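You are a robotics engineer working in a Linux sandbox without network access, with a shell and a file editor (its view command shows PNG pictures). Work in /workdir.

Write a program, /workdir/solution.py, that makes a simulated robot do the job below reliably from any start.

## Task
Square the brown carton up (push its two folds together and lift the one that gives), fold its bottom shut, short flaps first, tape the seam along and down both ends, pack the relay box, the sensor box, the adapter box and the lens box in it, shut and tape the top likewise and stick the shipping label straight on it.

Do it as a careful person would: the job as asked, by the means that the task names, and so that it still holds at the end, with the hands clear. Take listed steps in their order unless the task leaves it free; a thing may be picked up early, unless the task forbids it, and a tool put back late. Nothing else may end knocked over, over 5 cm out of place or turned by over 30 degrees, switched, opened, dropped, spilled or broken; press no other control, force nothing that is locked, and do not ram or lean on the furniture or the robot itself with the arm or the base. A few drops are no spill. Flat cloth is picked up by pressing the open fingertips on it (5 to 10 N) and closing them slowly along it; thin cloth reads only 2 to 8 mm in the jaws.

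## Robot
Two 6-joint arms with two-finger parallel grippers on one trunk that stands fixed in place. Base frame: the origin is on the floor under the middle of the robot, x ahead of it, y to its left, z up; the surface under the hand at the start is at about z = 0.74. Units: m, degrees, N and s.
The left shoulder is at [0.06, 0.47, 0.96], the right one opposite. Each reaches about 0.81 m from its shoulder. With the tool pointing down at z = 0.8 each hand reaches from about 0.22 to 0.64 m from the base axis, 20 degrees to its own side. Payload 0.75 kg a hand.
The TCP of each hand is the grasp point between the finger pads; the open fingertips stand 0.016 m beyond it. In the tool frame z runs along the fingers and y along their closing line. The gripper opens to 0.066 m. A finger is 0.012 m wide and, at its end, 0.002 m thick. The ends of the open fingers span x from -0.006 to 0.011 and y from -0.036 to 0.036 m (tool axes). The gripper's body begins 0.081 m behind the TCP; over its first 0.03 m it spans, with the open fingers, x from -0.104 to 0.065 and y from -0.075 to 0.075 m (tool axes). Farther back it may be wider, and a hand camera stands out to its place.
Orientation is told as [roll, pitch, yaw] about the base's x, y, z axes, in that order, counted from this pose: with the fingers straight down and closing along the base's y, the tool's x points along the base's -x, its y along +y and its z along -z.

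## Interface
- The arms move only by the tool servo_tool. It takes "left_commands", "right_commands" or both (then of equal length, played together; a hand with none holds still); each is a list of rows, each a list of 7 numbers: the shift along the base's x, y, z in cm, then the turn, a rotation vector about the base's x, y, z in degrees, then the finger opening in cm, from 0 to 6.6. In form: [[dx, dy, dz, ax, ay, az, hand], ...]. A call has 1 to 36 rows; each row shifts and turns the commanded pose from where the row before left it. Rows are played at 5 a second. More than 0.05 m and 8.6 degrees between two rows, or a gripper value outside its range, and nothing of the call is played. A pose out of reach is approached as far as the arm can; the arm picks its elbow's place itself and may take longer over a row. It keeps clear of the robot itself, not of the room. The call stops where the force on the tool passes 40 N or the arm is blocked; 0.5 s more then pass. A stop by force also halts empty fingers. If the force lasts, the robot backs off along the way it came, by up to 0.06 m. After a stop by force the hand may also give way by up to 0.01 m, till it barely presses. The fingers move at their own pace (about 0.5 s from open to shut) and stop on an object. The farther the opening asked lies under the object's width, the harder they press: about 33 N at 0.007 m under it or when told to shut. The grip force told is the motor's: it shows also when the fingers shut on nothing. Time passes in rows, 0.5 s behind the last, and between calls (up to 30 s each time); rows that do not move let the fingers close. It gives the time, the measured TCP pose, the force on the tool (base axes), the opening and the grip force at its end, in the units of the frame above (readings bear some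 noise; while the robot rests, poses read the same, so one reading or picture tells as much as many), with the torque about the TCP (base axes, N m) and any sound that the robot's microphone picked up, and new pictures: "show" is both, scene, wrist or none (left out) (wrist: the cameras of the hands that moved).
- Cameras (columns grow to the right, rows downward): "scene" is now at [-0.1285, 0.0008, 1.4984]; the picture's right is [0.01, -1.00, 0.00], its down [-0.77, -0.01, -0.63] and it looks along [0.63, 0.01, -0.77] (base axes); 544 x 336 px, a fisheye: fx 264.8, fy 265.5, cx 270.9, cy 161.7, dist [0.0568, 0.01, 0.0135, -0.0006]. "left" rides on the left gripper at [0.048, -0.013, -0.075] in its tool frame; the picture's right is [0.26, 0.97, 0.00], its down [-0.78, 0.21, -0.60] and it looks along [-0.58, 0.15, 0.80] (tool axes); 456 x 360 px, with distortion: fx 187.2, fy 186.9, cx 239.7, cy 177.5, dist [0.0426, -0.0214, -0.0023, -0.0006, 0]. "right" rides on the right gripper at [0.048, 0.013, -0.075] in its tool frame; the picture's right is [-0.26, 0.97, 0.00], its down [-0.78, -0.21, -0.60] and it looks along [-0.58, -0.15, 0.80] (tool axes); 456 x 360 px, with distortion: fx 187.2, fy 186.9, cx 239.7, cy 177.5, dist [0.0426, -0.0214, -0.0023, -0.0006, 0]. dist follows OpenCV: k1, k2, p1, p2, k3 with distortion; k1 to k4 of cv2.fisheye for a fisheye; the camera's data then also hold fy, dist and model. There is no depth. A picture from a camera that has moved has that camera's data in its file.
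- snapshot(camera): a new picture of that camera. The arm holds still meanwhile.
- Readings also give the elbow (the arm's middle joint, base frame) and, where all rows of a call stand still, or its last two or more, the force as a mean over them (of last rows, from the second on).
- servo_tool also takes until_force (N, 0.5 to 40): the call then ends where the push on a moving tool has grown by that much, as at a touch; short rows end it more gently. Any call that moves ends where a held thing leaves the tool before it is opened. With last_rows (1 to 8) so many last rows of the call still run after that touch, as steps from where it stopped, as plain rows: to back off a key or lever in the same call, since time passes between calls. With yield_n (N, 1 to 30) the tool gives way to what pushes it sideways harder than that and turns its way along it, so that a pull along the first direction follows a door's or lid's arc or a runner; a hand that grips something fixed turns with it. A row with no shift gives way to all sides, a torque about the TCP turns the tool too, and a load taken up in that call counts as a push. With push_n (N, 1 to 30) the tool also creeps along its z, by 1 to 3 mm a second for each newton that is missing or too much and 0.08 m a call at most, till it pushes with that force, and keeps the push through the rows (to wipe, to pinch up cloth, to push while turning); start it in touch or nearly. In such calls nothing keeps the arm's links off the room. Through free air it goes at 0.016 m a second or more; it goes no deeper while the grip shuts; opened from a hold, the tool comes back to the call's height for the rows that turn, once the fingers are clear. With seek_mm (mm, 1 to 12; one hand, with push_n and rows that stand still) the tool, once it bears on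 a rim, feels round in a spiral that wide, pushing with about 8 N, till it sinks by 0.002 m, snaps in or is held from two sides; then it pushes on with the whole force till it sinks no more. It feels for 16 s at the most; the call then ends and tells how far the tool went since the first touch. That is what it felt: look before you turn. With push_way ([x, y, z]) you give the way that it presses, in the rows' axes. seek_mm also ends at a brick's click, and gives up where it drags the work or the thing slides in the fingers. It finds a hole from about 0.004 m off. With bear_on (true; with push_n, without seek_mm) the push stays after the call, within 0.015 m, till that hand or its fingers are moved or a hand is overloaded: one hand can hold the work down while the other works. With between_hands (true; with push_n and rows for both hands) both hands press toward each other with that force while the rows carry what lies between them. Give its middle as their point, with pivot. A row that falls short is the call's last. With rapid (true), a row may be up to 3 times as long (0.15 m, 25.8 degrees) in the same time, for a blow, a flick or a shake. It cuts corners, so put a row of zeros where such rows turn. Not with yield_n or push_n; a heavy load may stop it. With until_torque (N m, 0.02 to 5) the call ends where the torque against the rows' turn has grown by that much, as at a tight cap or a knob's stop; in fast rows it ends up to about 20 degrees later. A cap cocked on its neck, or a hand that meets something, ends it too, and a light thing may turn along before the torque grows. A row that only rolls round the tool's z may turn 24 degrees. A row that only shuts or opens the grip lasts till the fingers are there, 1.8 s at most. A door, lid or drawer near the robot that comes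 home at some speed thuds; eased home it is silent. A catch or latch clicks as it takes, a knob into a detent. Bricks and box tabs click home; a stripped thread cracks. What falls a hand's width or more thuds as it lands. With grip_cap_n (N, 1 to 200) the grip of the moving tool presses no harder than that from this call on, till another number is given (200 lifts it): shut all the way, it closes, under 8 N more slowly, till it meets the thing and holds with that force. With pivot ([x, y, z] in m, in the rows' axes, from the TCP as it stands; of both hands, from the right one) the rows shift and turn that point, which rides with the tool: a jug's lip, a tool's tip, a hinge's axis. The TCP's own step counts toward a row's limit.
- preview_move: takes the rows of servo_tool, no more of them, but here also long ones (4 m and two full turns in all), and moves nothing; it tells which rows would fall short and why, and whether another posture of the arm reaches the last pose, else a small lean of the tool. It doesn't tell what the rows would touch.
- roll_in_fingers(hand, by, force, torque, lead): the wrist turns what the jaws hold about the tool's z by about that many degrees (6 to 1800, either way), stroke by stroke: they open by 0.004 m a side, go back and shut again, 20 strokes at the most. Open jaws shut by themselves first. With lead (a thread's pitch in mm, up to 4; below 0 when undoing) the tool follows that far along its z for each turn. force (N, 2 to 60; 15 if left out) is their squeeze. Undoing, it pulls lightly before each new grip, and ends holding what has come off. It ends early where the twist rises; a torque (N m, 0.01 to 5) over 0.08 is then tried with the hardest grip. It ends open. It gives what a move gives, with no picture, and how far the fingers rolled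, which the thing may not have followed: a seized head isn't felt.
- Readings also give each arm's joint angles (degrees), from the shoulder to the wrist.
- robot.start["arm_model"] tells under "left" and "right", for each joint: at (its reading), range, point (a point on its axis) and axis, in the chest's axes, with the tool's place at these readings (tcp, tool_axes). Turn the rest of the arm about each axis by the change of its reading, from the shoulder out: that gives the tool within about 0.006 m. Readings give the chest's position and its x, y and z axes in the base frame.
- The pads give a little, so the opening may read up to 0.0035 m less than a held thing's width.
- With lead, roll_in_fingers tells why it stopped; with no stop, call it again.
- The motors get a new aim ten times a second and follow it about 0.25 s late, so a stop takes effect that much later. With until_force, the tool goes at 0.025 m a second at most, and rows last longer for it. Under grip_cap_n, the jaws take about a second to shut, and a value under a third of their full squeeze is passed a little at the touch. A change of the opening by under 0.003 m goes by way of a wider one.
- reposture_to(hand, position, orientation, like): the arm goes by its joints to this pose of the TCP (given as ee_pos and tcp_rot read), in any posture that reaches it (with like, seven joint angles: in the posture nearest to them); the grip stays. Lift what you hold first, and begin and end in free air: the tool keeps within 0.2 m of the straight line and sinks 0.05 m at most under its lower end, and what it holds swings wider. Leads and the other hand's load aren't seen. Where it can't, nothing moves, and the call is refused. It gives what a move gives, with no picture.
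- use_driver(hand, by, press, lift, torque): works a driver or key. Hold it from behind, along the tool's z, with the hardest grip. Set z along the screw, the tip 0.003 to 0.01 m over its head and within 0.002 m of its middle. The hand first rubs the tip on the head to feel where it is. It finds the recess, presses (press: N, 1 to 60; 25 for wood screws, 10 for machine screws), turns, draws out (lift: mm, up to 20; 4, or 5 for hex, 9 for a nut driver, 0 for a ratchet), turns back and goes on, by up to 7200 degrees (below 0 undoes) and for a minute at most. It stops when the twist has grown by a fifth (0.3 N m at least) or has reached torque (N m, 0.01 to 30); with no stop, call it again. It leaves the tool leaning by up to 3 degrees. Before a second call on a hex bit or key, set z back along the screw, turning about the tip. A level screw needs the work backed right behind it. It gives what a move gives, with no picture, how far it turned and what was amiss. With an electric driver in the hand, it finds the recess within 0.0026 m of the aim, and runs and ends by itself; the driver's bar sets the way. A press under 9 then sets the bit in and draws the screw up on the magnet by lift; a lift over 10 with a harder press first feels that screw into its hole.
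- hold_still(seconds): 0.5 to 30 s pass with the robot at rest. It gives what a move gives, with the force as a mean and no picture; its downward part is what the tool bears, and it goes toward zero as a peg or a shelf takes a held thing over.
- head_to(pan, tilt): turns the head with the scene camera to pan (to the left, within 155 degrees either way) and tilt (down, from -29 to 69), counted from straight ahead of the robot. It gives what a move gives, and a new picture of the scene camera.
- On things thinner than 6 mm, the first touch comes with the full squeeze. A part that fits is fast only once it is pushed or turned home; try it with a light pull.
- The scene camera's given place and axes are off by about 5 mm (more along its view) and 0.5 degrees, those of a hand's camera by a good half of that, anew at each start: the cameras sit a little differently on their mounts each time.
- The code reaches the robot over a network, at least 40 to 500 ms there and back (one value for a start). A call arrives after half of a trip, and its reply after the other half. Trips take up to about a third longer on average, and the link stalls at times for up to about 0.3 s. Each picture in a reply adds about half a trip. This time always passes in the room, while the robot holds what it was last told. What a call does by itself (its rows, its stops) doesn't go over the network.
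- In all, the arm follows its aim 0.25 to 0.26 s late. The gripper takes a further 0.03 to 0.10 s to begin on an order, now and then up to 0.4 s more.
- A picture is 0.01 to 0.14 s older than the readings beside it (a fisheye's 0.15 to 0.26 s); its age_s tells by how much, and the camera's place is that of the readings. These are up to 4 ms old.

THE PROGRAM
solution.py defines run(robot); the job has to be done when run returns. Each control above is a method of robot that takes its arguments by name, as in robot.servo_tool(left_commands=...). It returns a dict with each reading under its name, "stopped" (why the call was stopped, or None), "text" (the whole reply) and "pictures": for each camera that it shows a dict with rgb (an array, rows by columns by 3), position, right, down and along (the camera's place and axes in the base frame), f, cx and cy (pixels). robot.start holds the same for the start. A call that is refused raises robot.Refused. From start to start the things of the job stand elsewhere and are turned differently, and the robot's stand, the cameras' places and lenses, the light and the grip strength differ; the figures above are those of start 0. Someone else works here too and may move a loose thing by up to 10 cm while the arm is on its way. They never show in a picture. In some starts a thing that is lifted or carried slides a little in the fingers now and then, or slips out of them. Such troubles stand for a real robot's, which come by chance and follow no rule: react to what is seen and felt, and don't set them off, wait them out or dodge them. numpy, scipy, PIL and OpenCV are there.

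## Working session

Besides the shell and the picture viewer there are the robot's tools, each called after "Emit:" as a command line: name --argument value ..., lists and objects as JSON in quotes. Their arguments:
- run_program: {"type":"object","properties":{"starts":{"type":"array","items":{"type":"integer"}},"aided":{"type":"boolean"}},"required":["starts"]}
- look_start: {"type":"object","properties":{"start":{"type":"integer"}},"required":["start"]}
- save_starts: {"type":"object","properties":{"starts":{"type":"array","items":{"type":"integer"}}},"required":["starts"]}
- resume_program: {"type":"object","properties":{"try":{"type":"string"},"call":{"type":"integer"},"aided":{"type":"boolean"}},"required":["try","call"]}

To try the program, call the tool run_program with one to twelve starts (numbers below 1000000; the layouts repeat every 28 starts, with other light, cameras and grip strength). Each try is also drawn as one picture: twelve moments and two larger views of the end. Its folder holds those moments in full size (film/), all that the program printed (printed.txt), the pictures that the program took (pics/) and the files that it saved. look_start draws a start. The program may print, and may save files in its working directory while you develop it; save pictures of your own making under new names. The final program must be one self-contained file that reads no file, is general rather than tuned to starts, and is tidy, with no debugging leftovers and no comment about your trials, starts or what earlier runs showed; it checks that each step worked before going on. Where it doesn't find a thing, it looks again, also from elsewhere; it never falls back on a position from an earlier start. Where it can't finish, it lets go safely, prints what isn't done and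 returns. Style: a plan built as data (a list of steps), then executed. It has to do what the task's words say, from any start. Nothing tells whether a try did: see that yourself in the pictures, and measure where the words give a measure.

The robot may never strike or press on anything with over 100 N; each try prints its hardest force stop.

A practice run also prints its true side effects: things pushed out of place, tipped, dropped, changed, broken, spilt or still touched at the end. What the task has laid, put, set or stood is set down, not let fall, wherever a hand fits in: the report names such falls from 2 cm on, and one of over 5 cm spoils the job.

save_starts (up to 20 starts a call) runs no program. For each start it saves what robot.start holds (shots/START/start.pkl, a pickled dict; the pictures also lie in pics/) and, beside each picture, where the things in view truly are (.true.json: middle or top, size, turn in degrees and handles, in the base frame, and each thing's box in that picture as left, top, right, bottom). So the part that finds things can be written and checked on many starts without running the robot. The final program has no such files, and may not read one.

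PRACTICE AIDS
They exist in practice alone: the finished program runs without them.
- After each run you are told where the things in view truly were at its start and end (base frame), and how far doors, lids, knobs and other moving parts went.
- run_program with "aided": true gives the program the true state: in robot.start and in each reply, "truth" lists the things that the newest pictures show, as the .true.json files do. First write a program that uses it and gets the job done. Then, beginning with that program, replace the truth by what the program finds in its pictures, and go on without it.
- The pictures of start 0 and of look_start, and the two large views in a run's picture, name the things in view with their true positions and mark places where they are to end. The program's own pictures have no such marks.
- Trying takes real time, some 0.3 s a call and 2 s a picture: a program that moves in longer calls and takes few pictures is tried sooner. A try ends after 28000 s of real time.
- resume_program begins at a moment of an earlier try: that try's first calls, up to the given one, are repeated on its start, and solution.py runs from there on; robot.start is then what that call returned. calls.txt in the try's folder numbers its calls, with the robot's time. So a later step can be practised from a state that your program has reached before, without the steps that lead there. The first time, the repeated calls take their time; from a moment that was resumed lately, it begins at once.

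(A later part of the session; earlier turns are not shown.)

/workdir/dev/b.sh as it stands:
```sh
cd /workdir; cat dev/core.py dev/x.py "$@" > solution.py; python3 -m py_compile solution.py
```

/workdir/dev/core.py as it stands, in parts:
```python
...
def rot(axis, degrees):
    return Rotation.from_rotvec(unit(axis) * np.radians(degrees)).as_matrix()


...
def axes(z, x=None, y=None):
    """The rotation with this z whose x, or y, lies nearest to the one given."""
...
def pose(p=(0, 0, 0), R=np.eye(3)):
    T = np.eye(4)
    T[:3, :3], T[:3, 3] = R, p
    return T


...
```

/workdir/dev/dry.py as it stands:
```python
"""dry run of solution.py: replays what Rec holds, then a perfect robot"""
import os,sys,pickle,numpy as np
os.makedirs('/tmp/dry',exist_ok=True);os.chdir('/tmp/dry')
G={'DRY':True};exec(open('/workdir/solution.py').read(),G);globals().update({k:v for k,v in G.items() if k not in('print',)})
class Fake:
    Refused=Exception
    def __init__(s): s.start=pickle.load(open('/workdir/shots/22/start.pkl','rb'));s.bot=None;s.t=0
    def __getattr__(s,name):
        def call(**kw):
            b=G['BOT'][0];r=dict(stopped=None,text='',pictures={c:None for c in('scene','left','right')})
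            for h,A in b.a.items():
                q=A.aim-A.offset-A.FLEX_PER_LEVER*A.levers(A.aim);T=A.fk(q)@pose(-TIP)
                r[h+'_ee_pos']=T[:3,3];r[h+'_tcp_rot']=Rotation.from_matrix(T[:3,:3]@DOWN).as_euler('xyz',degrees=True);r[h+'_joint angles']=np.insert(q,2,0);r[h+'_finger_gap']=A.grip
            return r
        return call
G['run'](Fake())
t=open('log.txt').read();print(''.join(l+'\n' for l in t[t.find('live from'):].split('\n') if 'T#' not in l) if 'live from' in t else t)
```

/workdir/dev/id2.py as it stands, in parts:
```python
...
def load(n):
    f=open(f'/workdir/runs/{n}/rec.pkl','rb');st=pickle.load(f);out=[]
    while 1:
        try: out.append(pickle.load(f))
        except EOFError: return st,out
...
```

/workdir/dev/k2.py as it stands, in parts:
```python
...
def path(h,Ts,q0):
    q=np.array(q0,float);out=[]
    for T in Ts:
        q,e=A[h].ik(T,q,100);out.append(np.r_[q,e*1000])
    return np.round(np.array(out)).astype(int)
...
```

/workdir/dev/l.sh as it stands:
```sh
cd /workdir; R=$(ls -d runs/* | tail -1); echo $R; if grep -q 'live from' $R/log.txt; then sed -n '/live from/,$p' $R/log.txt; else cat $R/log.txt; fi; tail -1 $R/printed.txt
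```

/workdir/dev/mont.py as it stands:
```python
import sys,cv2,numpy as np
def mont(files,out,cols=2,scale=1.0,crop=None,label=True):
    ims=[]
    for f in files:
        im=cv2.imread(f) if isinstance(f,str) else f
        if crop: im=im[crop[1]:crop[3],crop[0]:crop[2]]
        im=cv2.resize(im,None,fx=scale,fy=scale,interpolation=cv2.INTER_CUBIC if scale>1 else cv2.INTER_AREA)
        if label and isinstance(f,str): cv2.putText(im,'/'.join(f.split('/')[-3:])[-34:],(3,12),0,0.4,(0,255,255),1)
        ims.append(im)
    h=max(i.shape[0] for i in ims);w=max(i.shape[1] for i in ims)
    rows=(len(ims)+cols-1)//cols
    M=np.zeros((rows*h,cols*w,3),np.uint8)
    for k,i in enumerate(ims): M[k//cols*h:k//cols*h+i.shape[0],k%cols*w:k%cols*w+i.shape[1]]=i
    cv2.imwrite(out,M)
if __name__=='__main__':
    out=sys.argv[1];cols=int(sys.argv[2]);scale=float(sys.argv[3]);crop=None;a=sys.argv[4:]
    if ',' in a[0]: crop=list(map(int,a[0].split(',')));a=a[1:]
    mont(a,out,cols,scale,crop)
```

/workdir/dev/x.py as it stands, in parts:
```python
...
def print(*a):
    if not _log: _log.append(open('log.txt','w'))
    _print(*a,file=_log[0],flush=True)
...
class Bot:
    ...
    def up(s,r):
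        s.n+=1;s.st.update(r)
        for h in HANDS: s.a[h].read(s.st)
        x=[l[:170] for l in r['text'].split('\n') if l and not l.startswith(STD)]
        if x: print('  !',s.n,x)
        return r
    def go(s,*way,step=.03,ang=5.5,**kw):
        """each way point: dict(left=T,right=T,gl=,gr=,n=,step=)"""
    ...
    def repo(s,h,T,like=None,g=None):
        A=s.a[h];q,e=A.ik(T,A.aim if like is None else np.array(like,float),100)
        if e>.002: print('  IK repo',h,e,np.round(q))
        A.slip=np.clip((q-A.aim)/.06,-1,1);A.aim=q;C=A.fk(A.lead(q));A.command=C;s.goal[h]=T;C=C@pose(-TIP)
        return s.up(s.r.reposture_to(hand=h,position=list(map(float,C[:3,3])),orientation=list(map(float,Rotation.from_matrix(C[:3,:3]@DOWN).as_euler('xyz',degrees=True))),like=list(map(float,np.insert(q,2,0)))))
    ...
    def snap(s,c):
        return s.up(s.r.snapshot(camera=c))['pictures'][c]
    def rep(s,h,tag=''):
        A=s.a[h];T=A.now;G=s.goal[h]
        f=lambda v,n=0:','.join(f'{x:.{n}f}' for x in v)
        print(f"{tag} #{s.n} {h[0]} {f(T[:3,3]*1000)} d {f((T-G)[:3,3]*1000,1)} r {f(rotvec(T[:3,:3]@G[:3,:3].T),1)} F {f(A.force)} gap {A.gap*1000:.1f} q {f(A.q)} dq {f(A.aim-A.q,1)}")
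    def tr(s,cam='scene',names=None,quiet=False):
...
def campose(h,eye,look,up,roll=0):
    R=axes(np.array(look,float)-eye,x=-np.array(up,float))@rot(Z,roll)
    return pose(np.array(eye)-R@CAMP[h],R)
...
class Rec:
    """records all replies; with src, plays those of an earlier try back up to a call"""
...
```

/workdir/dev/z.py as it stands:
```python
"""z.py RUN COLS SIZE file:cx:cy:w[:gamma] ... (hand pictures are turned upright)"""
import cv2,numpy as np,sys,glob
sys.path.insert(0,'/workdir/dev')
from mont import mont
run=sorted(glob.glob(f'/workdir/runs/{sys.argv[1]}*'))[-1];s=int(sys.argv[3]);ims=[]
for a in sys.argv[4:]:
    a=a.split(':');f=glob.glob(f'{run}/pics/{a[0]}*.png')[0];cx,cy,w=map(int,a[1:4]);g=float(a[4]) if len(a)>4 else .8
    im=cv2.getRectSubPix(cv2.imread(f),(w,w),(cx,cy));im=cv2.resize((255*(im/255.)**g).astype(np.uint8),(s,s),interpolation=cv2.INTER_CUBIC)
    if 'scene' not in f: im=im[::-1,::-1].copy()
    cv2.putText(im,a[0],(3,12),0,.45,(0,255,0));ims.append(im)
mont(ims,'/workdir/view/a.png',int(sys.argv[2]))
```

```bash
cd /workdir; sh dev/l.sh | sed -n '/^held/,$p' | grep -v 'bbF.*c inside\|hardest press' | cut -c1-190
```

```text
held gamma 51.2 twist 1.5 [-176.4   37.6  -12.2]
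held gamma 51.4 twist 0.9 [-178.7   35.2  -12. ]
wall roller true [  -3.2 -121.5  -40.2] phi 64.3 model [  -3.  -121.3  -40.2] gap 21.8
press 6 roller true [  -7.4 -118.1  -40.6] phi 64.2 model [  -4.7 -117.8  -40. ] gap 21.8
  ! 75 ['heard: rip']
press 8 roller true [  -6.1 -118.3  -41.1] phi 63.6 model [  -5.2 -116.8  -38.5] gap 22.1
  ! 78 ['heard: rip']
up roller true [  -6.6 -117.5  -19.7] phi 60.6 model [  -6.7 -114.7   -8.9] gap 22.4
c35 roller true [  -6.7 -118.7   -1.9] phi 39.2 model [  -5.9 -113.5    3. ] gap 22.1
c55 roller true [  -7.5 -115.     2.1] phi 23.3 model [  -6.2 -112.2    3.4] gap 22.1
c90 roller true [ -10.2 -110.6    6.8] phi -1.6 model [  -5.4 -110.7    4.5] gap 21.8
  ! 87 ['heard: rip, snap, rip']
mid roller true [-12.4 -24.7  12. ] phi 1.0 model [ -1.3 -31.1   9.5] gap 22.1
  ! 89 ['heard: rip']
  ! 90 ['heard: rip']
beyond roller true [-10.4 149.5   9.8] phi 20.2 model [ -1.4 146.1  11.5] gap 21.8
  ! 92 ['heard: snap']
cut roller true [-10.1 153.9 -18.3] phi 18.3 model [ -1.7 149.6 -17.6] gap 21.8
   T#96 c inside:[0.373, -0.042, 0.911] y-76 tNone
frame [ 0.373 -0.042  0.911] 14.0
held gamma 49.9 twist 1.3 [-178.1   37.3  -14.5]
 #98 l 458,62,965 d 1.0,0.9,-0.5 r 0.1,0.1,0.2 F -11,10,-2 gap 0.0 q 36,28,74,33,60,-145 dq 0.1,-0.1,0.1,0.0,-0.1,-0.1
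 #98 r 230,-191,1134 d -2.3,-0.1,-0.5 r 0.2,0.2,0.3 F -1,-13,-13 gap 21.8 q 82,-2,85,-40,108,114 dq -0.3,0.3,-0.4,-0.2,0.1,-0.2
 #99 l 285,19,883 d 1.0,1.6,0.8 r 0.1,0.1,-0.1 F -3,12,0 gap 0.0 q 65,18,102,-6,34,-11 dq 0.2,0.2,-0.0,-0.3,-0.3,0.6
 #99 r 491,-190,1056 d -1.0,-0.4,0.9 r -0.1,-0.1,-0.0 F -13,-7,-10 gap 21.8 q 33,3,93,1,42,11 dq -0.1,0.2,-0.1,0.3,-0.1,-0.2
   T#100 c inside:[0.391, -0.049, 0.911] y9 tNone
   T#102 c inside:[0.391, -0.049, 0.911] y9 tNone
frame [ 0.391 -0.049  0.911] 9.0
held gamma 49.8 twist 1.4 [-177.8   38.3  -14.4]
 #104 l 520,23,963 d 1.6,1.5,-1.6 r 0.0,-0.2,-0.0 F -20,13,-5 gap 0.0 q 35,50,33,31,79,-141 dq 0.2,0.0,-0.3,0.0,0.3,0.4
 #104 r 201,-162,1132 d -1.2,-0.9,-1.9 r 0.2,0.5,0.2 F -0,-14,-13 gap 21.8 q 86,5,76,-39,115,120 dq -0.0,0.4,-0.7,-0.6,0.5,-0.2
 #105 l 309,57,881 d 1.5,3.7,-1.7 r 0.1,0.1,-0.2 F 8,-12,-3 gap 0.0 q 59,15,108,-1,31,-20 dq 0.5,0.2,-0.6,-0.7,0.3,1.2
 #105 r 468,-227,1054 d -1.0,-0.7,-0.3 r -0.2,-0.3,-0.1 F -12,-5,-11 gap 21.8 q 30,-4,103,4,40,6 dq -0.2,0.3,-0.4,0.6,0.3,-0.4
   T#106 c inside:[0.392, -0.045, 0.911] y87 tNone
   T#108 c inside:[0.392, -0.044, 0.911] y88 tNone
frame [ 0.392 -0.044  0.911] -2.0
held gamma 49.5 twist 0.4 [-176.8   37.8  -14.7]
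held gamma 49.5 twist 0.8 [-178.8   38.   -16.3]
held gamma 49.7 twist 1.1 [-181.4   34.8  -14.2]
  ! 116 ['heard: rip']
wall roller true [  -1.4 -124.4  -40.8] phi 63.7 model [   0.5 -124.3  -40.2] gap 21.8
press 6 roller true [  -4.6 -124.1  -46.2] phi 62.0 model [  -0.7 -122.1  -39.7] gap 22.1
press 8 roller true [  -4.6 -124.4  -47.3] phi 61.2 model [  -1.2 -120.7  -38.9] gap 22.4
press 10 roller true [  -8.9 -124.4  -53.7] phi 59.5 model [  -7.3 -119.4  -40.4] gap 22.7
press 12 roller true [  -8.9 -124.8  -54.9] phi 58.6 model [  -7.1 -118.4  -37.8] gap 23.0
  ! 127 ['heard: rip']
up roller true [  -8.8 -124.8  -28.3] phi 56.9 model [  -9.7 -116.5   -8.7] gap 23.4
c35 roller true [  -5.9 -124.9   -6.1] phi 36.8 model [  -6.2 -115.7    3.6] gap 23.0
c55 roller true [  -7.3 -118.3    4.9] phi 22.6 model [  -4.7 -114.5    6.6] gap 22.1
c90 roller true [  -6.7 -118.7    6.2] phi -3.6 model [  -5.2 -113.5    4.2] gap 22.1
  ! 136 ['heard: rip, rip']
mid roller true [-14.1 -21.9  12.2] phi 1.2 model [ -0.8 -29.6  10. ] gap 22.1
  ! 139 ['heard: snap, rip']
beyond roller true [-12.9 148.8   9.6] phi 20.1 model [ -3.  145.4  10.9] gap 21.8
cut roller true [-13.1 152.9 -16.4] phi 18.2 model [ -2.9 150.3 -14.8] gap 21.8
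cut roller true [-11.7 153.7 -21.3] phi 17.7 model [ -1.4 151.5 -19. ] gap 21.8
cut roller true [-10.5 156.6 -17.1] phi 22.0 model [ -0.7 153.1 -15.9] gap 21.8
  ! 147 ['heard: snap']
held gamma 48.8 twist 1.2 [-181.4   37.7  -19.4]
 gun c [ 43.6 -21.6  16.1] h [-18.   -5.1 -54.2] tilt 44 yaw 3.0 [0.533, -0.309, 0.875] gap 21.8
 gun c [ 49.8 -20.1 -14.2] h [-44.1  -3.7 -24.3] tilt 1 yaw 3.0 [0.467, -0.315, 0.77] gap 22.1
 gun c [ 41.1 -18.4  64.9] h [-51.9  -1.9  57. ] tilt 0 yaw 4.0 [0.466, -0.316, 0.769] gap 44.8
   T#157 
frame [ 0.393 -0.044  0.911] -2.0
 #166 l 403,70,833 d 6.2,2.6,-0.2 r 0.2,-0.3,0.8 F -10,21,5 gap 45.1 q 35,31,103,72,40,-112 dq 0.5,-0.2,0.4,0.4,0.4,-0.5
 #166 r 392,-158,833 d 2.9,-2.3,0.2 r -0.2,-0.2,-0.5 F -14,-20,8 gap 0.0 q 25,23,118,77,42,-125 dq 0.3,0.1,0.0,0.2,0.4,-0.2
   T#167 c inside:[0.396, -0.039, 0.911] y87 tNone
 #168 l 346,78,892 d 0.8,3.5,-6.7 r 0.7,0.3,0.0 F 4,11,2 gap 45.4 q 32,35,123,122,77,-71 dq 0.6,-0.6,-0.1,0.6,0.1,0.2
 #168 r 354,-143,898 d 1.3,-2.1,-0.8 r -0.3,0.2,-0.6 F 5,-13,5 gap 0.0 q 20,33,126,108,83,-70 dq 0.3,0.2,-0.4,-0.2,0.3,0.0
   T#169 c:[0.384, -0.028, 0.82] y92 t1
 #170 l 347,92,845 d -1.1,1.1,-2.1 r 0.4,-0.4,-0.3 F -12,18,3 gap 45.4 q 39,20,121,88,32,58 dq -0.1,-0.0,-0.3,-0.1,0.3,0.7
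 #170 r 378,-136,847 d 6.0,-5.2,-0.7 r -0.3,-0.4,-0.9 F -8,-19,2 gap 0.0 q 28,23,115,71,46,58 dq 0.8,0.0,0.0,0.3,0.4,-0.0
   T#171 c:[0.29, -0.027, 0.809] y98 t90
 #172 l 344,142,976 d 1.1,0.2,-1.3 r -0.2,-0.0,-0.2 F 1,-2,-8 gap 45.1 q 32,-2,120,58,44,90 dq 0.3,-0.3,0.0,-0.5,-0.2,0.9
 #172 r 378,-181,979 d 0.7,0.1,1.0 r -0.5,-0.1,-0.2 F -1,0,-8 gap 0.0 q 21,5,110,54,62,79 dq -0.2,0.1,0.3,0.6,0.1,-0.8
   T#173 c:[0.288, -0.026, 0.792] y98 t90 btF:0 bw:88 ftF:1 lbF:90 ltF:-0 lw:92 rbF:90 rtF:-0 rw:92
   T#174 c:[0.288, -0.026, 0.792] y98 t90
frame [ 0.365 -0.019  0.792] 8.0
 #177 l 251,-36,875 d 8.9,0.1,8.0 r -0.9,-0.8,0.7 F 6,-2,9 gap 0.0 q 66,22,101,20,24,149 dq 0.8,0.7,0.2,0.3,0.3,0.0
 #177 r 482,4,873 d -5.9,6.0,6.7 r 0.7,0.1,0.6 F -20,-12,6 gap 0.0 q 39,50,50,33,65,109 dq -0.6,0.6,-0.0,-0.6,-0.2,0.1
   T#178 c:[0.291, -0.028, 0.792] y100 t90 bbF:90 btF:-58 bw:88 fbF:90 ftF:-57 lbF:90 ltF:-0 lw:92 rbF:90 rtF:-0 rw:92
   T#181 c:[0.29, -0.028, 0.792] y100 t90 btF:-27 bw:88 ftF:-26 lbF:90 ltF:-0 lw:92 rbF:90 rtF:-0 rw:92
   T#182 relay box:[0.47, 0.22, 0.755] y3 t0
   T#183 c:[0.29, -0.028, 0.792] y100 t90
frame [ 0.3665 -0.0175  0.792 ] 10.0
pick #185 l 470,221,754 d -0.4,0.7,-2.0 r 0.3,0.1,0.3 F 1,-1,8 gap 55.7 q 29,46,76,5,66,30 dq -0.0,-0.2,0.0,0.1,0.0,-0.4
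set #189 l 340,-62,768 d -0.4,0.7,-2.3 r 0.4,0.1,0.1 F -3,6,6 gap 55.7 q 57,63,41,16,74,154 dq -0.1,-0.4,0.4,0.2,-0.4,-0.3
   T#190 c:[0.29, -0.028, 0.792] y100 t90 relay box:[0.342, -0.063, 0.768] y100 t12
   T#193 adapter box:[0.605, 0.08, 0.757] y-86 t0 c:[0.288, -0.029, 0.792] y100 t90 lens box:[0.595, 0.21, 0.762] y-5 t0 relay box:[0.34, -0.064, 0.762] y100 t0 sensor box:[0.335, 0.22, 0.75
   T#195 sensor box:[0.335, 0.22, 0.756] y-2 t0
   T#196 c:[0.288, -0.029, 0.792] y100 t90
frame [ 0.364  -0.0185  0.792 ] 10.0
pick #198 l 334,221,757 d -1.1,0.6,-1.3 r -0.0,0.4,-0.2 F 2,-3,9 gap 49.3 q 39,29,109,7,50,31 dq 0.1,-0.2,-0.0,-0.3,-0.1,0.5
set #202 l 402,-56,770 d 0.4,0.8,-1.0 r 0.1,0.1,-0.2 F 2,-3,5 gap 49.3 q 60,59,47,-10,61,163 dq 0.1,-0.0,-0.1,-0.2,0.0,0.4
   T#203 c:[0.288, -0.029, 0.792] y100 t90 sensor box:[0.404, -0.056, 0.77] y100 t13
   T#206 c:[0.288, -0.028, 0.792] y100 t90 lens box:[0.595, 0.21, 0.762] y-5 t0 relay box:[0.335, -0.065, 0.762] y100 t0 sensor box:[0.405, -0.055, 0.763] y99 t0
   T#208 lens box:[0.595, 0.21, 0.762] y-5 t0
stage lens 0 10 0 0 0.5603773695993188
pick #210 l 593,212,764 d -1.7,2.0,-5.0 r 0.4,0.2,0.3 F -4,2,4 gap 35.8 q 27,55,55,-5,61,24 dq -0.0,-0.2,-0.6,0.3,0.4,-0.4
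   T#214 lens box:[0.504, 0.222, 0.762] y-4 t0
   T#215 adapter box:[0.605, 0.08, 0.757] y-86 t0
stage adapter 0 48 0 0 0.5840281905309664
  IK left call 217 way 1 0.0031 [ 23.  69.  41.  53.  56. -88.]
pick #217 l 609,78,766 d 3.9,-2.3,8.3 r -0.3,-0.6,0.2 F -8,4,8 gap 52.8 q 24,69,40,52,56,-87 dq -0.1,-0.1,1.2,0.3,-0.2,-0.8
   T#221 adapter box:[0.475, 0.21, 0.777] y-1 t38
   T#222 adapter box:[0.475, 0.21, 0.777] y-1 t38
   T#223 c:[0.288, -0.028, 0.792] y100 t90
frame [ 0.364 -0.018  0.792] 10.0
pick #225 l 481,210,758 d 0.0,0.0,-2.3 r 0.0,0.3,-0.0 F 8,-4,8 gap 52.8 q 30,49,70,5,70,27 dq 0.1,-0.5,0.4,-0.1,-0.2,0.1
set #229 l 387,34,773 d -0.7,1.0,-0.8 r 0.5,0.3,-0.0 F 0,-3,7 gap 52.8 q 59,55,55,-16,75,-15 dq -0.0,-0.3,0.5,-0.0,-0.7,0.2
   T#230 adapter box:[0.384, 0.041, 0.789] y-91 t41 c:[0.288, -0.028, 0.792] y100 t90
   T#233 adapter box:[0.391, 0.031, 0.764] y-80 t0 c:[0.29, -0.026, 0.792] y99 t90 lens box:[0.544, 0.216, 0.762] y-1 t0 relay box:[0.336, -0.064, 0.762] y100 t0 sensor box:[0.407, -0.055, 0
   T#235 lens box:[0.544, 0.216, 0.762] y-1 t0
   T#236 c:[0.29, -0.026, 0.792] y99 t90
frame [ 0.3665 -0.017   0.792 ] 9.0
pick #238 l 550,217,768 d 0.5,0.7,-2.7 r 0.4,0.2,0.1 F -6,4,7 gap 47.4 q 26,62,40,4,86,24 dq -0.0,-0.8,1.1,0.3,-0.6,-0.2
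set #242 l 332,27,781 d -0.4,0.9,-3.0 r 0.4,-0.1,-0.0 F 3,-5,7 gap 47.4 q 55,58,48,7,88,-28 dq -0.1,-0.3,-0.1,0.3,0.1,-0.2
   T#243 c:[0.29, -0.026, 0.792] y99 t90 lens box:[0.332, 0.035, 0.775] y-80 t13
   T#246 adapter box:[0.393, 0.03, 0.764] y-80 t0 c:[0.29, -0.026, 0.792] y99 t90 lens box:[0.331, 0.035, 0.77] y-78 t0 relay box:[0.336, -0.064, 0.762] y100 t0 sensor box:[0.407, -0.055, 0.
```

View /workdir/runs/037_start22/film.png

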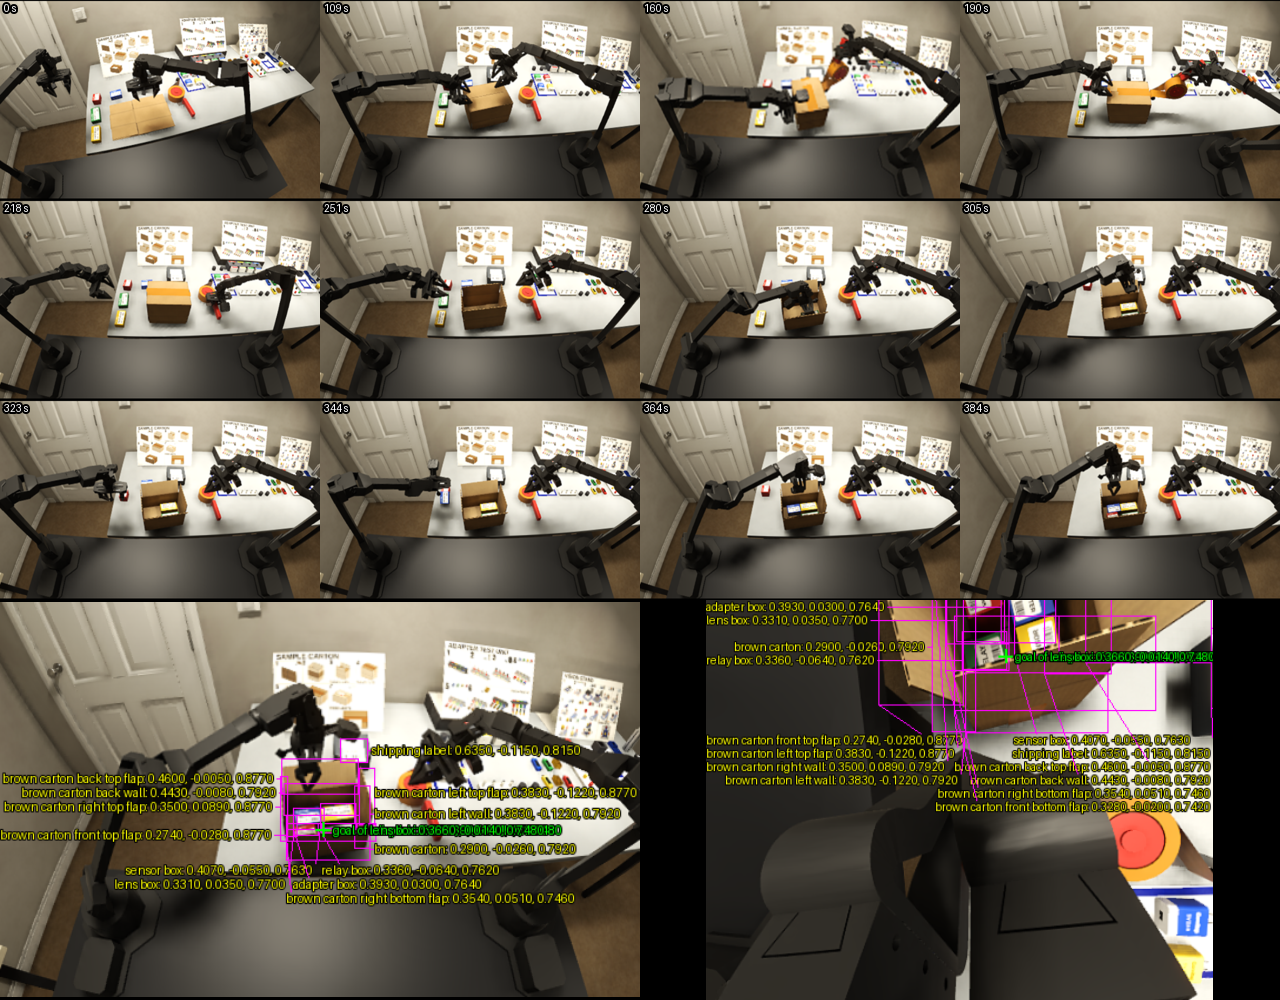

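```bash
cd /workdir; ls runs/037_start22/pics | grep -v 'scene\|json' | tr '\n' ' '; cd runs/037_start22/pics; python3 ../../../dev/mont.py /workdir/view/a.png 3 1.0 $(ls *right.png *left.png | sort | head -12)
```

```text
000_left.png 000_right.png 079_right.png 080_left.png 087_right.png 096_right.png 105_right.png 126_right.png 127_left.png 138_right.png 147_right.png 160_right.png 173_left.png 174_right.png 202_left.png 205_left.png 208_left.png 215_left.png 219_left.png 222_left.png 245_left.png 248_left.png 251_left.png 258_left.png 261_left.png 264_left.png 
```

View /workdir/view/a.png

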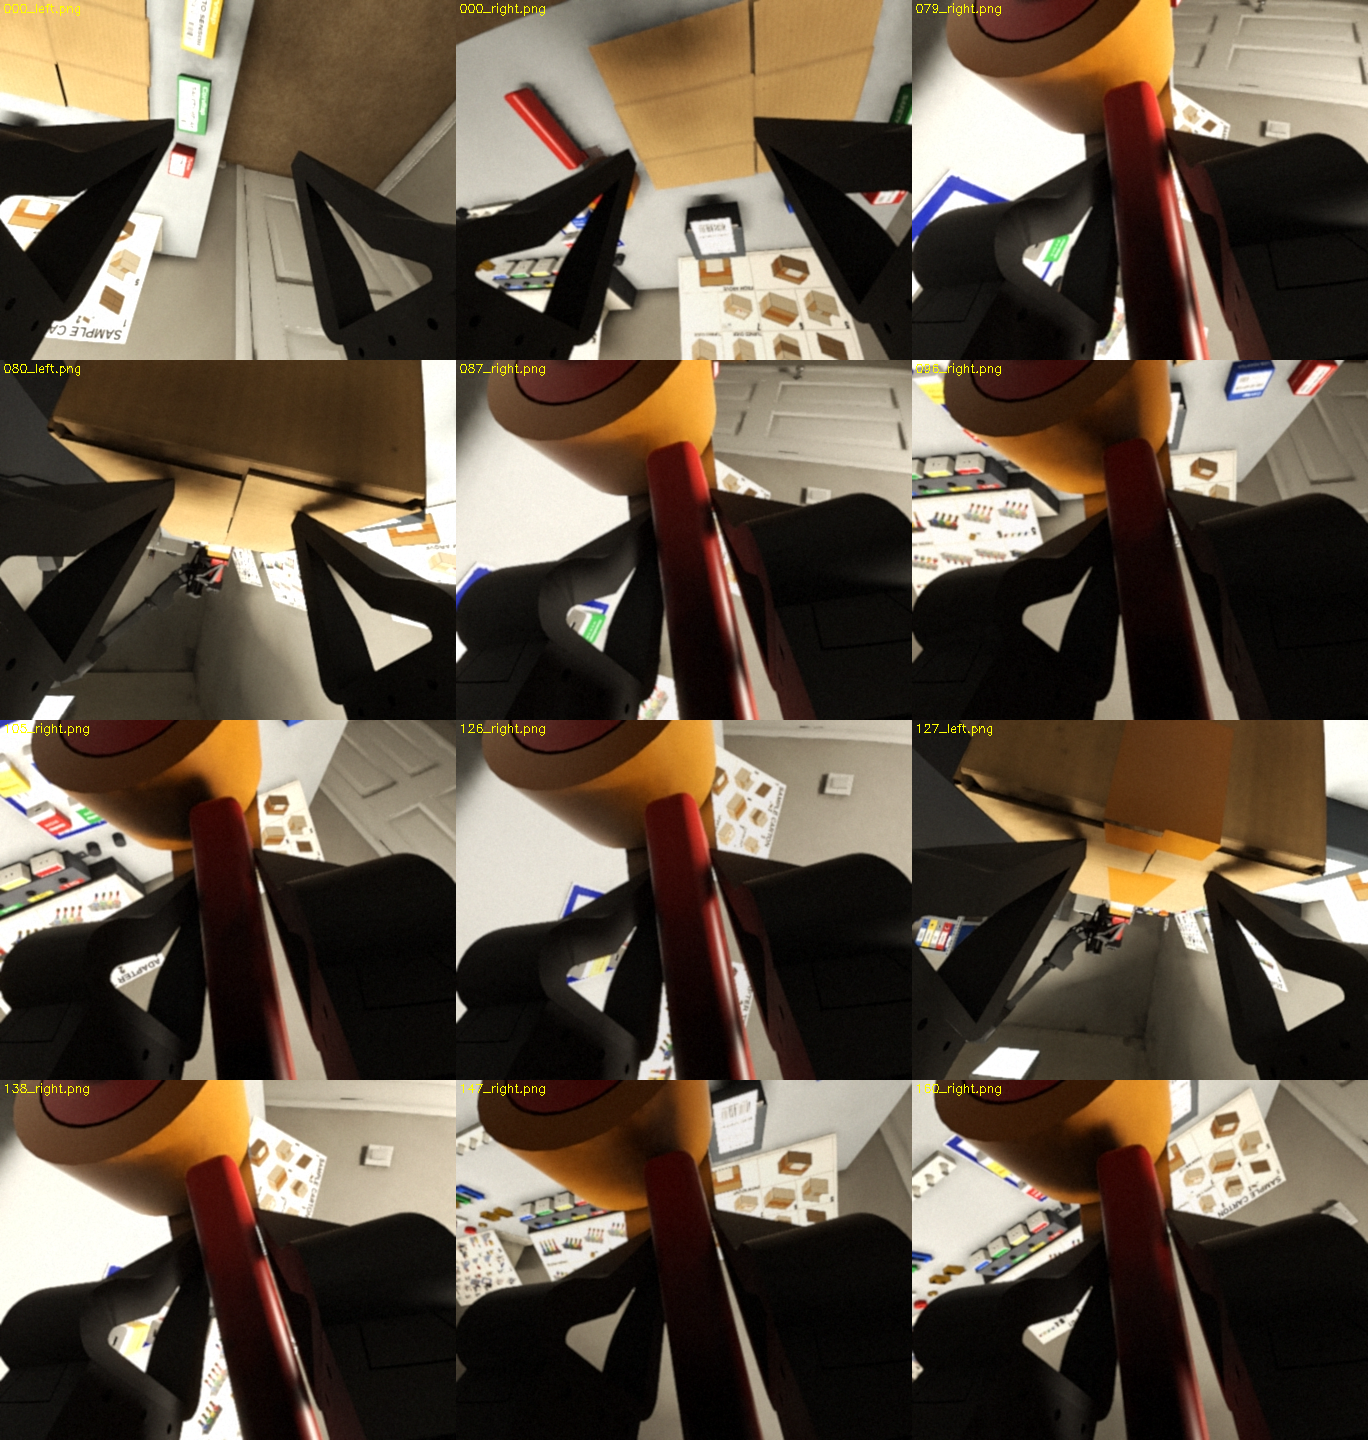

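```bash
cd /workdir; ls runs/037_start22/pics/*scene.png | sed 's/.*\///;s/_scene.png//' | tr '\n' ' '; python3 dev/z.py 037 3 440 173_left:228:150:300 174_right:228:150:300 127_left:220:130:220 107_scene:275:190:110 172_scene:275:190:110 159_scene:275:190:130
```

```text
000 001 004 008 010 012 015 017 019 021 025 030 032 034 035 043 046 048 052 054 058 060 064 065 068 070 072 073 076 078 082 084 086 089 091 093 095 098 101 103 106 107 111 113 114 118 120 121 123 125 129 131 133 135 137 140 142 144 146 149 152 154 156 158 161 164 166 168 169 180 182 184 186 187 191 194 195 196 204 207 209 210 218 221 223 230 231 238 239 240 247 250 252 253 260 263 Traceback (most recent call last):
  File "/workdir/dev/z.py", line 7, in <module>
    a=a.split(':');f=glob.glob(f'{run}/pics/{a[0]}*.png')[0];cx,cy,w=map(int,a[1:4]);g=float(a[4]) if len(a)>4 else .8
                     ~~~~~~~~~~~~~~~~~~~~~~~~~~~~~~~~~~~~^^^
IndexError: list index out of range
```

View /workdir/view/a.png

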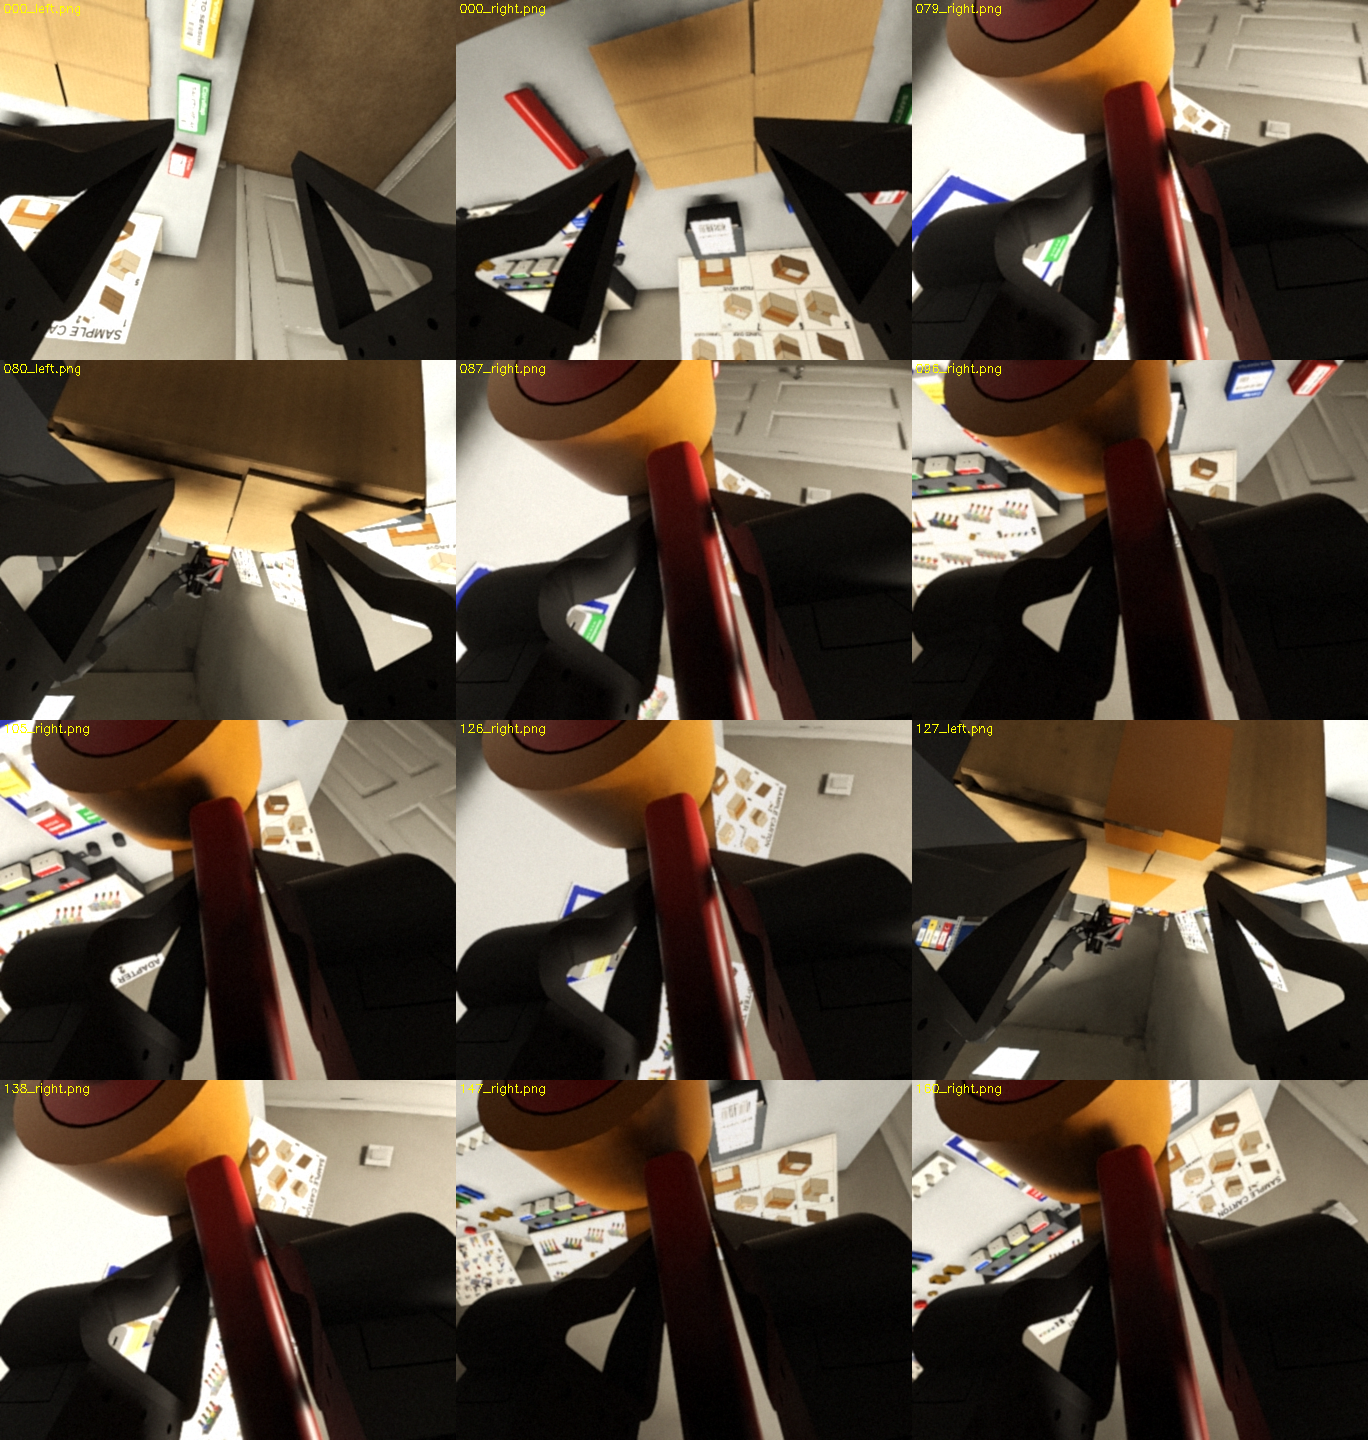

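```bash
cd /workdir; python3 dev/z.py 037 3 400 173_left:228:150:300 174_right:228:150:300 127_left:220:130:220 107_scene:275:190:110 169_scene:275:190:110 158_scene:275:190:130
```

```text
(no output)
```

View /workdir/view/a.png

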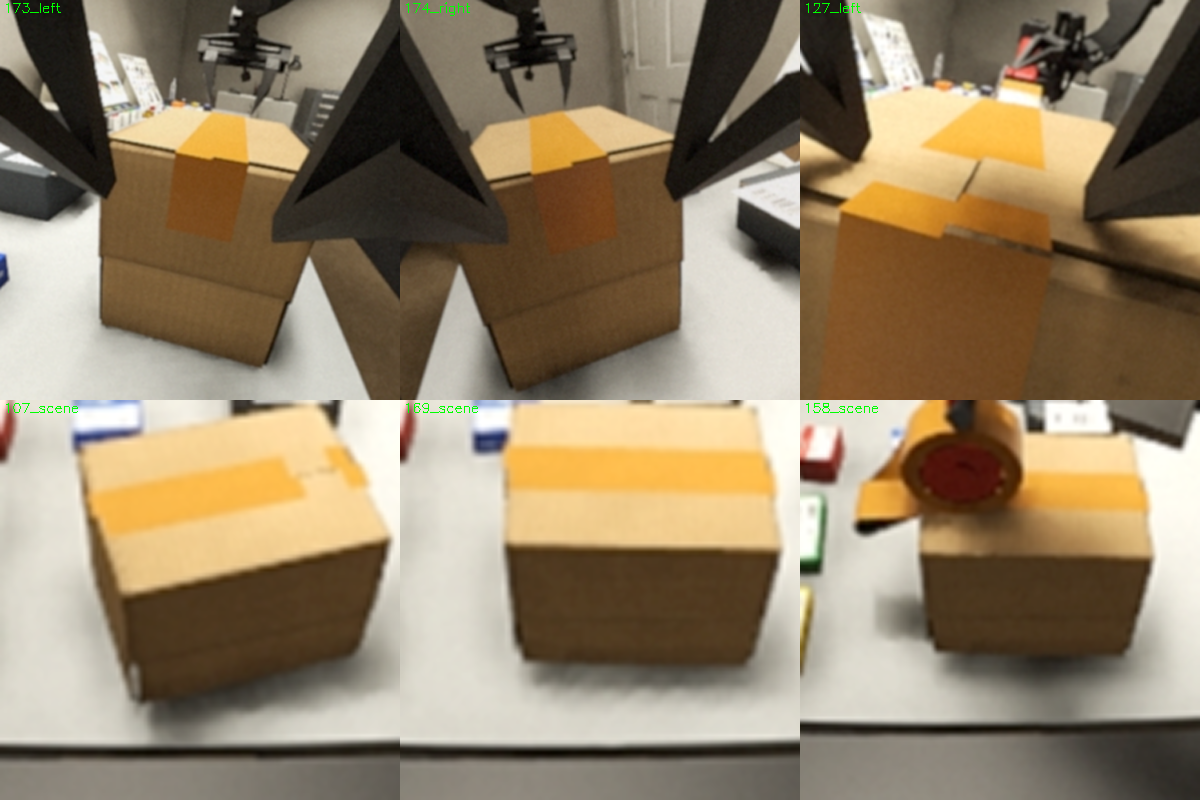

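```bash
cd /workdir
python3 - <<'E'
import json
for t in json.load(open('/workdir/shots/22/pics/000_scene.true.json'))['things']:
    if 'label' in t['name']: print(t)
E
cat > dev/p7.py <<'E'
def label_pose(b):
    t=b.tr(names=['label'])['shipping label'];return pose(t['centre'],rot(Z,t['yaw']+90))
def pinch_pose(Lb,d,pitch,yaw=0,dz=0): return Lb@pose([-.057+d,0,dz],rot(Z,yaw)@rot(Y,pitch)@axes(X,x=-Y))
def label_test(b):
    Lb=label_pose(b)
    b.repo('right',pinch_pose(Lb,-.06,35,0,.06),like=[30,20,110,-50,20,100])
    b.go(dict(right=pinch_pose(Lb,-.05,25,0,.03),gr=.04));b.snap('right')
    b.repo('left',campose('left',Lb[:3,3]+[-.08,.14,.06],Lb[:3,3]+[-.03,0,.03],-Z*-1),like=[30,40,80,0,30,0]);b.snap('left')
    b.go(dict(right=pinch_pose(Lb,-.02,15),gr=.03));b.snap('right');b.snap('left')
    b.go(dict(right=pinch_pose(Lb,.014,15),step=.01),dict(gr=0,n=4));b.rep('right');b.tr(names=['label']);b.snap('right');b.snap('left')
    b.go(dict(right=pinch_pose(Lb,.012,10,0,.02),step=.005));b.rep('right');b.tr(names=['label']);b.snap('left')
    b.go(dict(right=pinch_pose(Lb,0,10,0,.07),step=.01));b.rep('right');b.tr(names=['label']);b.snap('left')
    b.go(dict(right=pinch_pose(Lb,-.03,10,0,.12),step=.01));b.rep('right');b.tr(names=['label']);b.snap('left');b.snap('right')
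E
cat > dev/m2.py <<'E'
def run(robot):
    robot=Rec(robot)
    b=Bot(robot);b.up(robot.head_to(pan=0,tilt=50))
    label_test(b)
E
sh dev/b.sh dev/p7.py dev/m2.py; python3 dev/dry.py
```

```text
{'name': 'shipping label', 'centre': [0.635, -0.115, 0.815], 'size': [0.076, 0.114, 0.0], 'yaw': -90.0, 'tilt': 0, 'foot_top_z': [0.814, 0.816]}
   T#2 shipping label:[0.635, -0.115, 0.815] y-90 t0
 #11 r 592,-115,815 d -0.0,-0.0,-0.0 r 0.0,0.0,-0.0 F 0,1,0 gap 0.0 q 48,54,83,-112,51,49 dq 0.0,0.0,-0.0,-0.0,0.0,0.0
   T#12 shipping label:[0.635, -0.115, 0.815] y-90 t0
 #15 r 590,-115,835 d -0.0,-0.0,-0.0 r 0.0,0.0,-0.0 F 0,1,0 gap 0.0 q 48,53,84,-116,55,52 dq 0.0,0.0,-0.0,-0.0,0.0,0.0
   T#16 shipping label:[0.635, -0.115, 0.815] y-90 t0
 #18 r 578,-115,885 d -0.0,-0.0,-0.0 r 0.0,0.0,-0.0 F 0,1,0 gap 0.0 q 49,45,89,-113,54,48 dq 0.0,0.0,-0.0,-0.0,0.0,0.0
   T#19 shipping label:[0.635, -0.115, 0.815] y-90 t0
 #21 r 548,-115,935 d -0.0,-0.0,-0.0 r 0.0,0.0,-0.0 F 0,1,0 gap 0.0 q 52,36,95,-108,55,43 dq 0.0,0.0,-0.0,-0.0,0.0,0.0
   T#22 shipping label:[0.635, -0.115, 0.815] y-90 t0
```

Emit:
run_program --starts '[22]' --aided true

```text
start 22: the program ran to its end; ended at 17 s after 24 calls; force stops 0; side effects: ship label is still touched; picture: runs/038_start22/film.png
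truly, at the start (base frame, m): brown carton middle [0.41, 0.03, 0.742], turned -90.0 degrees; relay box middle [0.47, 0.22, 0.755], turned 3.0 degrees; brown carton inside top [0.365, 0.03, 0.818], turned -90.0 degrees; sensor box middle [0.335, 0.22, 0.756], turned -2.0 degrees; adapter box middle [0.605, 0.08, 0.757], turned -86.0 degrees; lens box middle [0.595, 0.21, 0.762], turned -5.0 degrees; shipping label middle [0.635, -0.115, 0.815], turned -90.0 degrees; brown carton back bottom flap middle [0.321, -0.12, 0.751], turned to 0.0 degrees (shut 90.0, open 0.0); brown carton back wall middle [0.41, -0.12, 0.751], turned to 178.0 degrees (shut 90.0, open 0.0); brown carton front bottom flap middle [0.321, 0.03, 0.742], turned to 0.0 degrees (shut 90.0, open 0.0); brown carton left bottom flap middle [0.325, 0.06, 0.748], turned to 0.0 degrees (shut 90.0, open 0.0); brown carton back top flap middle [0.499, -0.12, 0.751], turned to 0.0 degrees (shut 90.0, open 0.0); brown carton left wall middle [0.41, 0.06, 0.748], turned to 2.0 degrees (shut 90.0, open 0.0); brown carton front top flap middle [0.499, 0.03, 0.742], turned to 0.0 degrees (shut 90.0, open 0.0); brown carton left top flap middle [0.495, 0.06, 0.748], turned to 0.0 degrees (shut 90.0, open 0.0); red tape gun middle [0.459, -0.313, 0.769], turned 5.0 degrees
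truly, at the end (base frame, m): relay box middle [0.47, 0.22, 0.755], turned 3.0 degrees; brown carton inside top [0.365, 0.03, 0.818], turned -90.0 degrees; sensor box middle [0.335, 0.22, 0.756], turned -2.0 degrees; adapter box middle [0.605, 0.08, 0.757], turned -86.0 degrees; lens box middle [0.595, 0.21, 0.762], turned -5.0 degrees; shipping label middle [0.59, -0.117, 0.914], turned -92.0 degrees; label feeder middle [0.661, -0.115, 0.777], turned -90.0 degrees; brown carton back top flap middle [0.499, -0.12, 0.751], turned to 0.0 degrees (shut 90.0, open 0.0); brown carton front top flap middle [0.499, 0.03, 0.742], turned to 0.0 degrees (shut 90.0, open 0.0); brown carton left top flap middle [0.495, 0.06, 0.748], turned to 0.0 degrees (shut 90.0, open 0.0); brown carton back wall middle [0.41, -0.12, 0.751], turned to 178.0 degrees (shut 90.0, open 0.0); red tape gun middle [0.459, -0.313, 0.769], turned 5.0 degrees; brown carton left wall middle [0.41, 0.06, 0.748], turned to 2.0 degrees (shut 90.0, open 0.0); brown carton back bottom flap middle [0.321, -0.12, 0.751], turned to 0.0 degrees (shut 90.0, open 0.0); brown carton front bottom flap middle [0.321, 0.03, 0.742], turned to 0.0 degrees (shut 90.0, open 0.0); leaflet middle [0.919, -0.045, 0.873], turned -90.0 degrees
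truly, parts that move: brown carton back bottom flap turns from 90 (shut) to 0 (open) degrees: 0 at the start, 0 to 0 on the way, 0 at the end; brown carton back wall turns from 90 (shut) to 0 (open) degrees: 178 at the start, 178 to 178 on the way, 178 at the end; brown carton front bottom flap turns from 90 (shut) to 0 (open) degrees: 0 at the start, 0 to 0 on the way, 0 at the end; brown carton left bottom flap turns from 90 (shut) to 0 (open) degrees: 0 at the start, 0 to 0 on the way, 0 at the end; brown carton back top flap turns from 90 (shut) to 0 (open) degrees: 0 at the start, 0 to 0 on the way, 0 at the end; brown carton left wall turns from 90 (shut) to 0 (open) degrees: 2 at the start, 2 to 2 on the way, 2 at the end; brown carton front top flap turns from 90 (shut) to 0 (open) degrees: 0 at the start, 0 to 0 on the way, 0 at the end; brown carton left top flap turns from 90 (shut) to 0 (open) degrees: 0 at the start, 0 to 0 on the way, 0 at the end
```

```bash
cd /workdir; sh dev/l.sh; cd $(ls -d runs/*|tail -1)/pics; python3 - <<'E'
import sys,glob,cv2
sys.path.insert(0,'/workdir/dev')
from mont import mont
fs=sorted(f for f in glob.glob('*.png') if 'scene' not in f and not f.startswith('000'))
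ims=[]
for f in fs:
    im=cv2.imread(f)[::-1,::-1].copy();cv2.putText(im,f,(3,12),0,.45,(0,255,0));ims.append(im)
mont(ims,'/workdir/view/a.png',4,.8)
E
```

```text
runs/038_start22
   T#2 shipping label:[0.635, -0.115, 0.815] y-90 t0
 #11 r 592,-111,820 d 0.1,3.8,4.7 r -0.1,-0.6,0.1 F -13,-7,10 gap 0.3 q 48,54,83,-112,51,48 dq -0.3,0.1,0.6,-0.2,-0.3,0.6
   T#12 label feeder:[0.661, -0.115, 0.777] y-90 t0 shipping label:[0.639, -0.114, 0.819] y-92 t0
 #15 r 589,-116,832 d -1.4,-0.9,-2.8 r 0.0,0.6,-0.1 F 11,12,-10 gap 0.3 q 48,53,85,-116,55,52 dq -0.0,0.1,-0.3,-0.3,0.3,-0.1
   T#16 label feeder:[0.661, -0.115, 0.777] y-90 t0 shipping label:[0.635, -0.119, 0.825] y-92 t12
 #18 r 578,-116,882 d -0.3,-0.8,-2.5 r -0.0,0.5,-0.2 F 10,11,-9 gap 0.3 q 49,45,89,-112,54,47 dq 0.0,-0.1,-0.0,-0.5,0.2,0.2
   T#19 label feeder:[0.661, -0.115, 0.777] y-90 t0 shipping label:[0.62, -0.118, 0.864] y-92 t25
 #21 r 549,-114,932 d 0.7,0.8,-3.1 r 0.1,0.3,-0.1 F 10,10,-7 gap 0.3 q 52,36,94,-108,55,43 dq 0.0,-0.5,0.4,-0.4,0.1,0.1
   T#22 label feeder:[0.661, -0.115, 0.777] y-90 t0 shipping label:[0.59, -0.116, 0.914] y-92 t26
```

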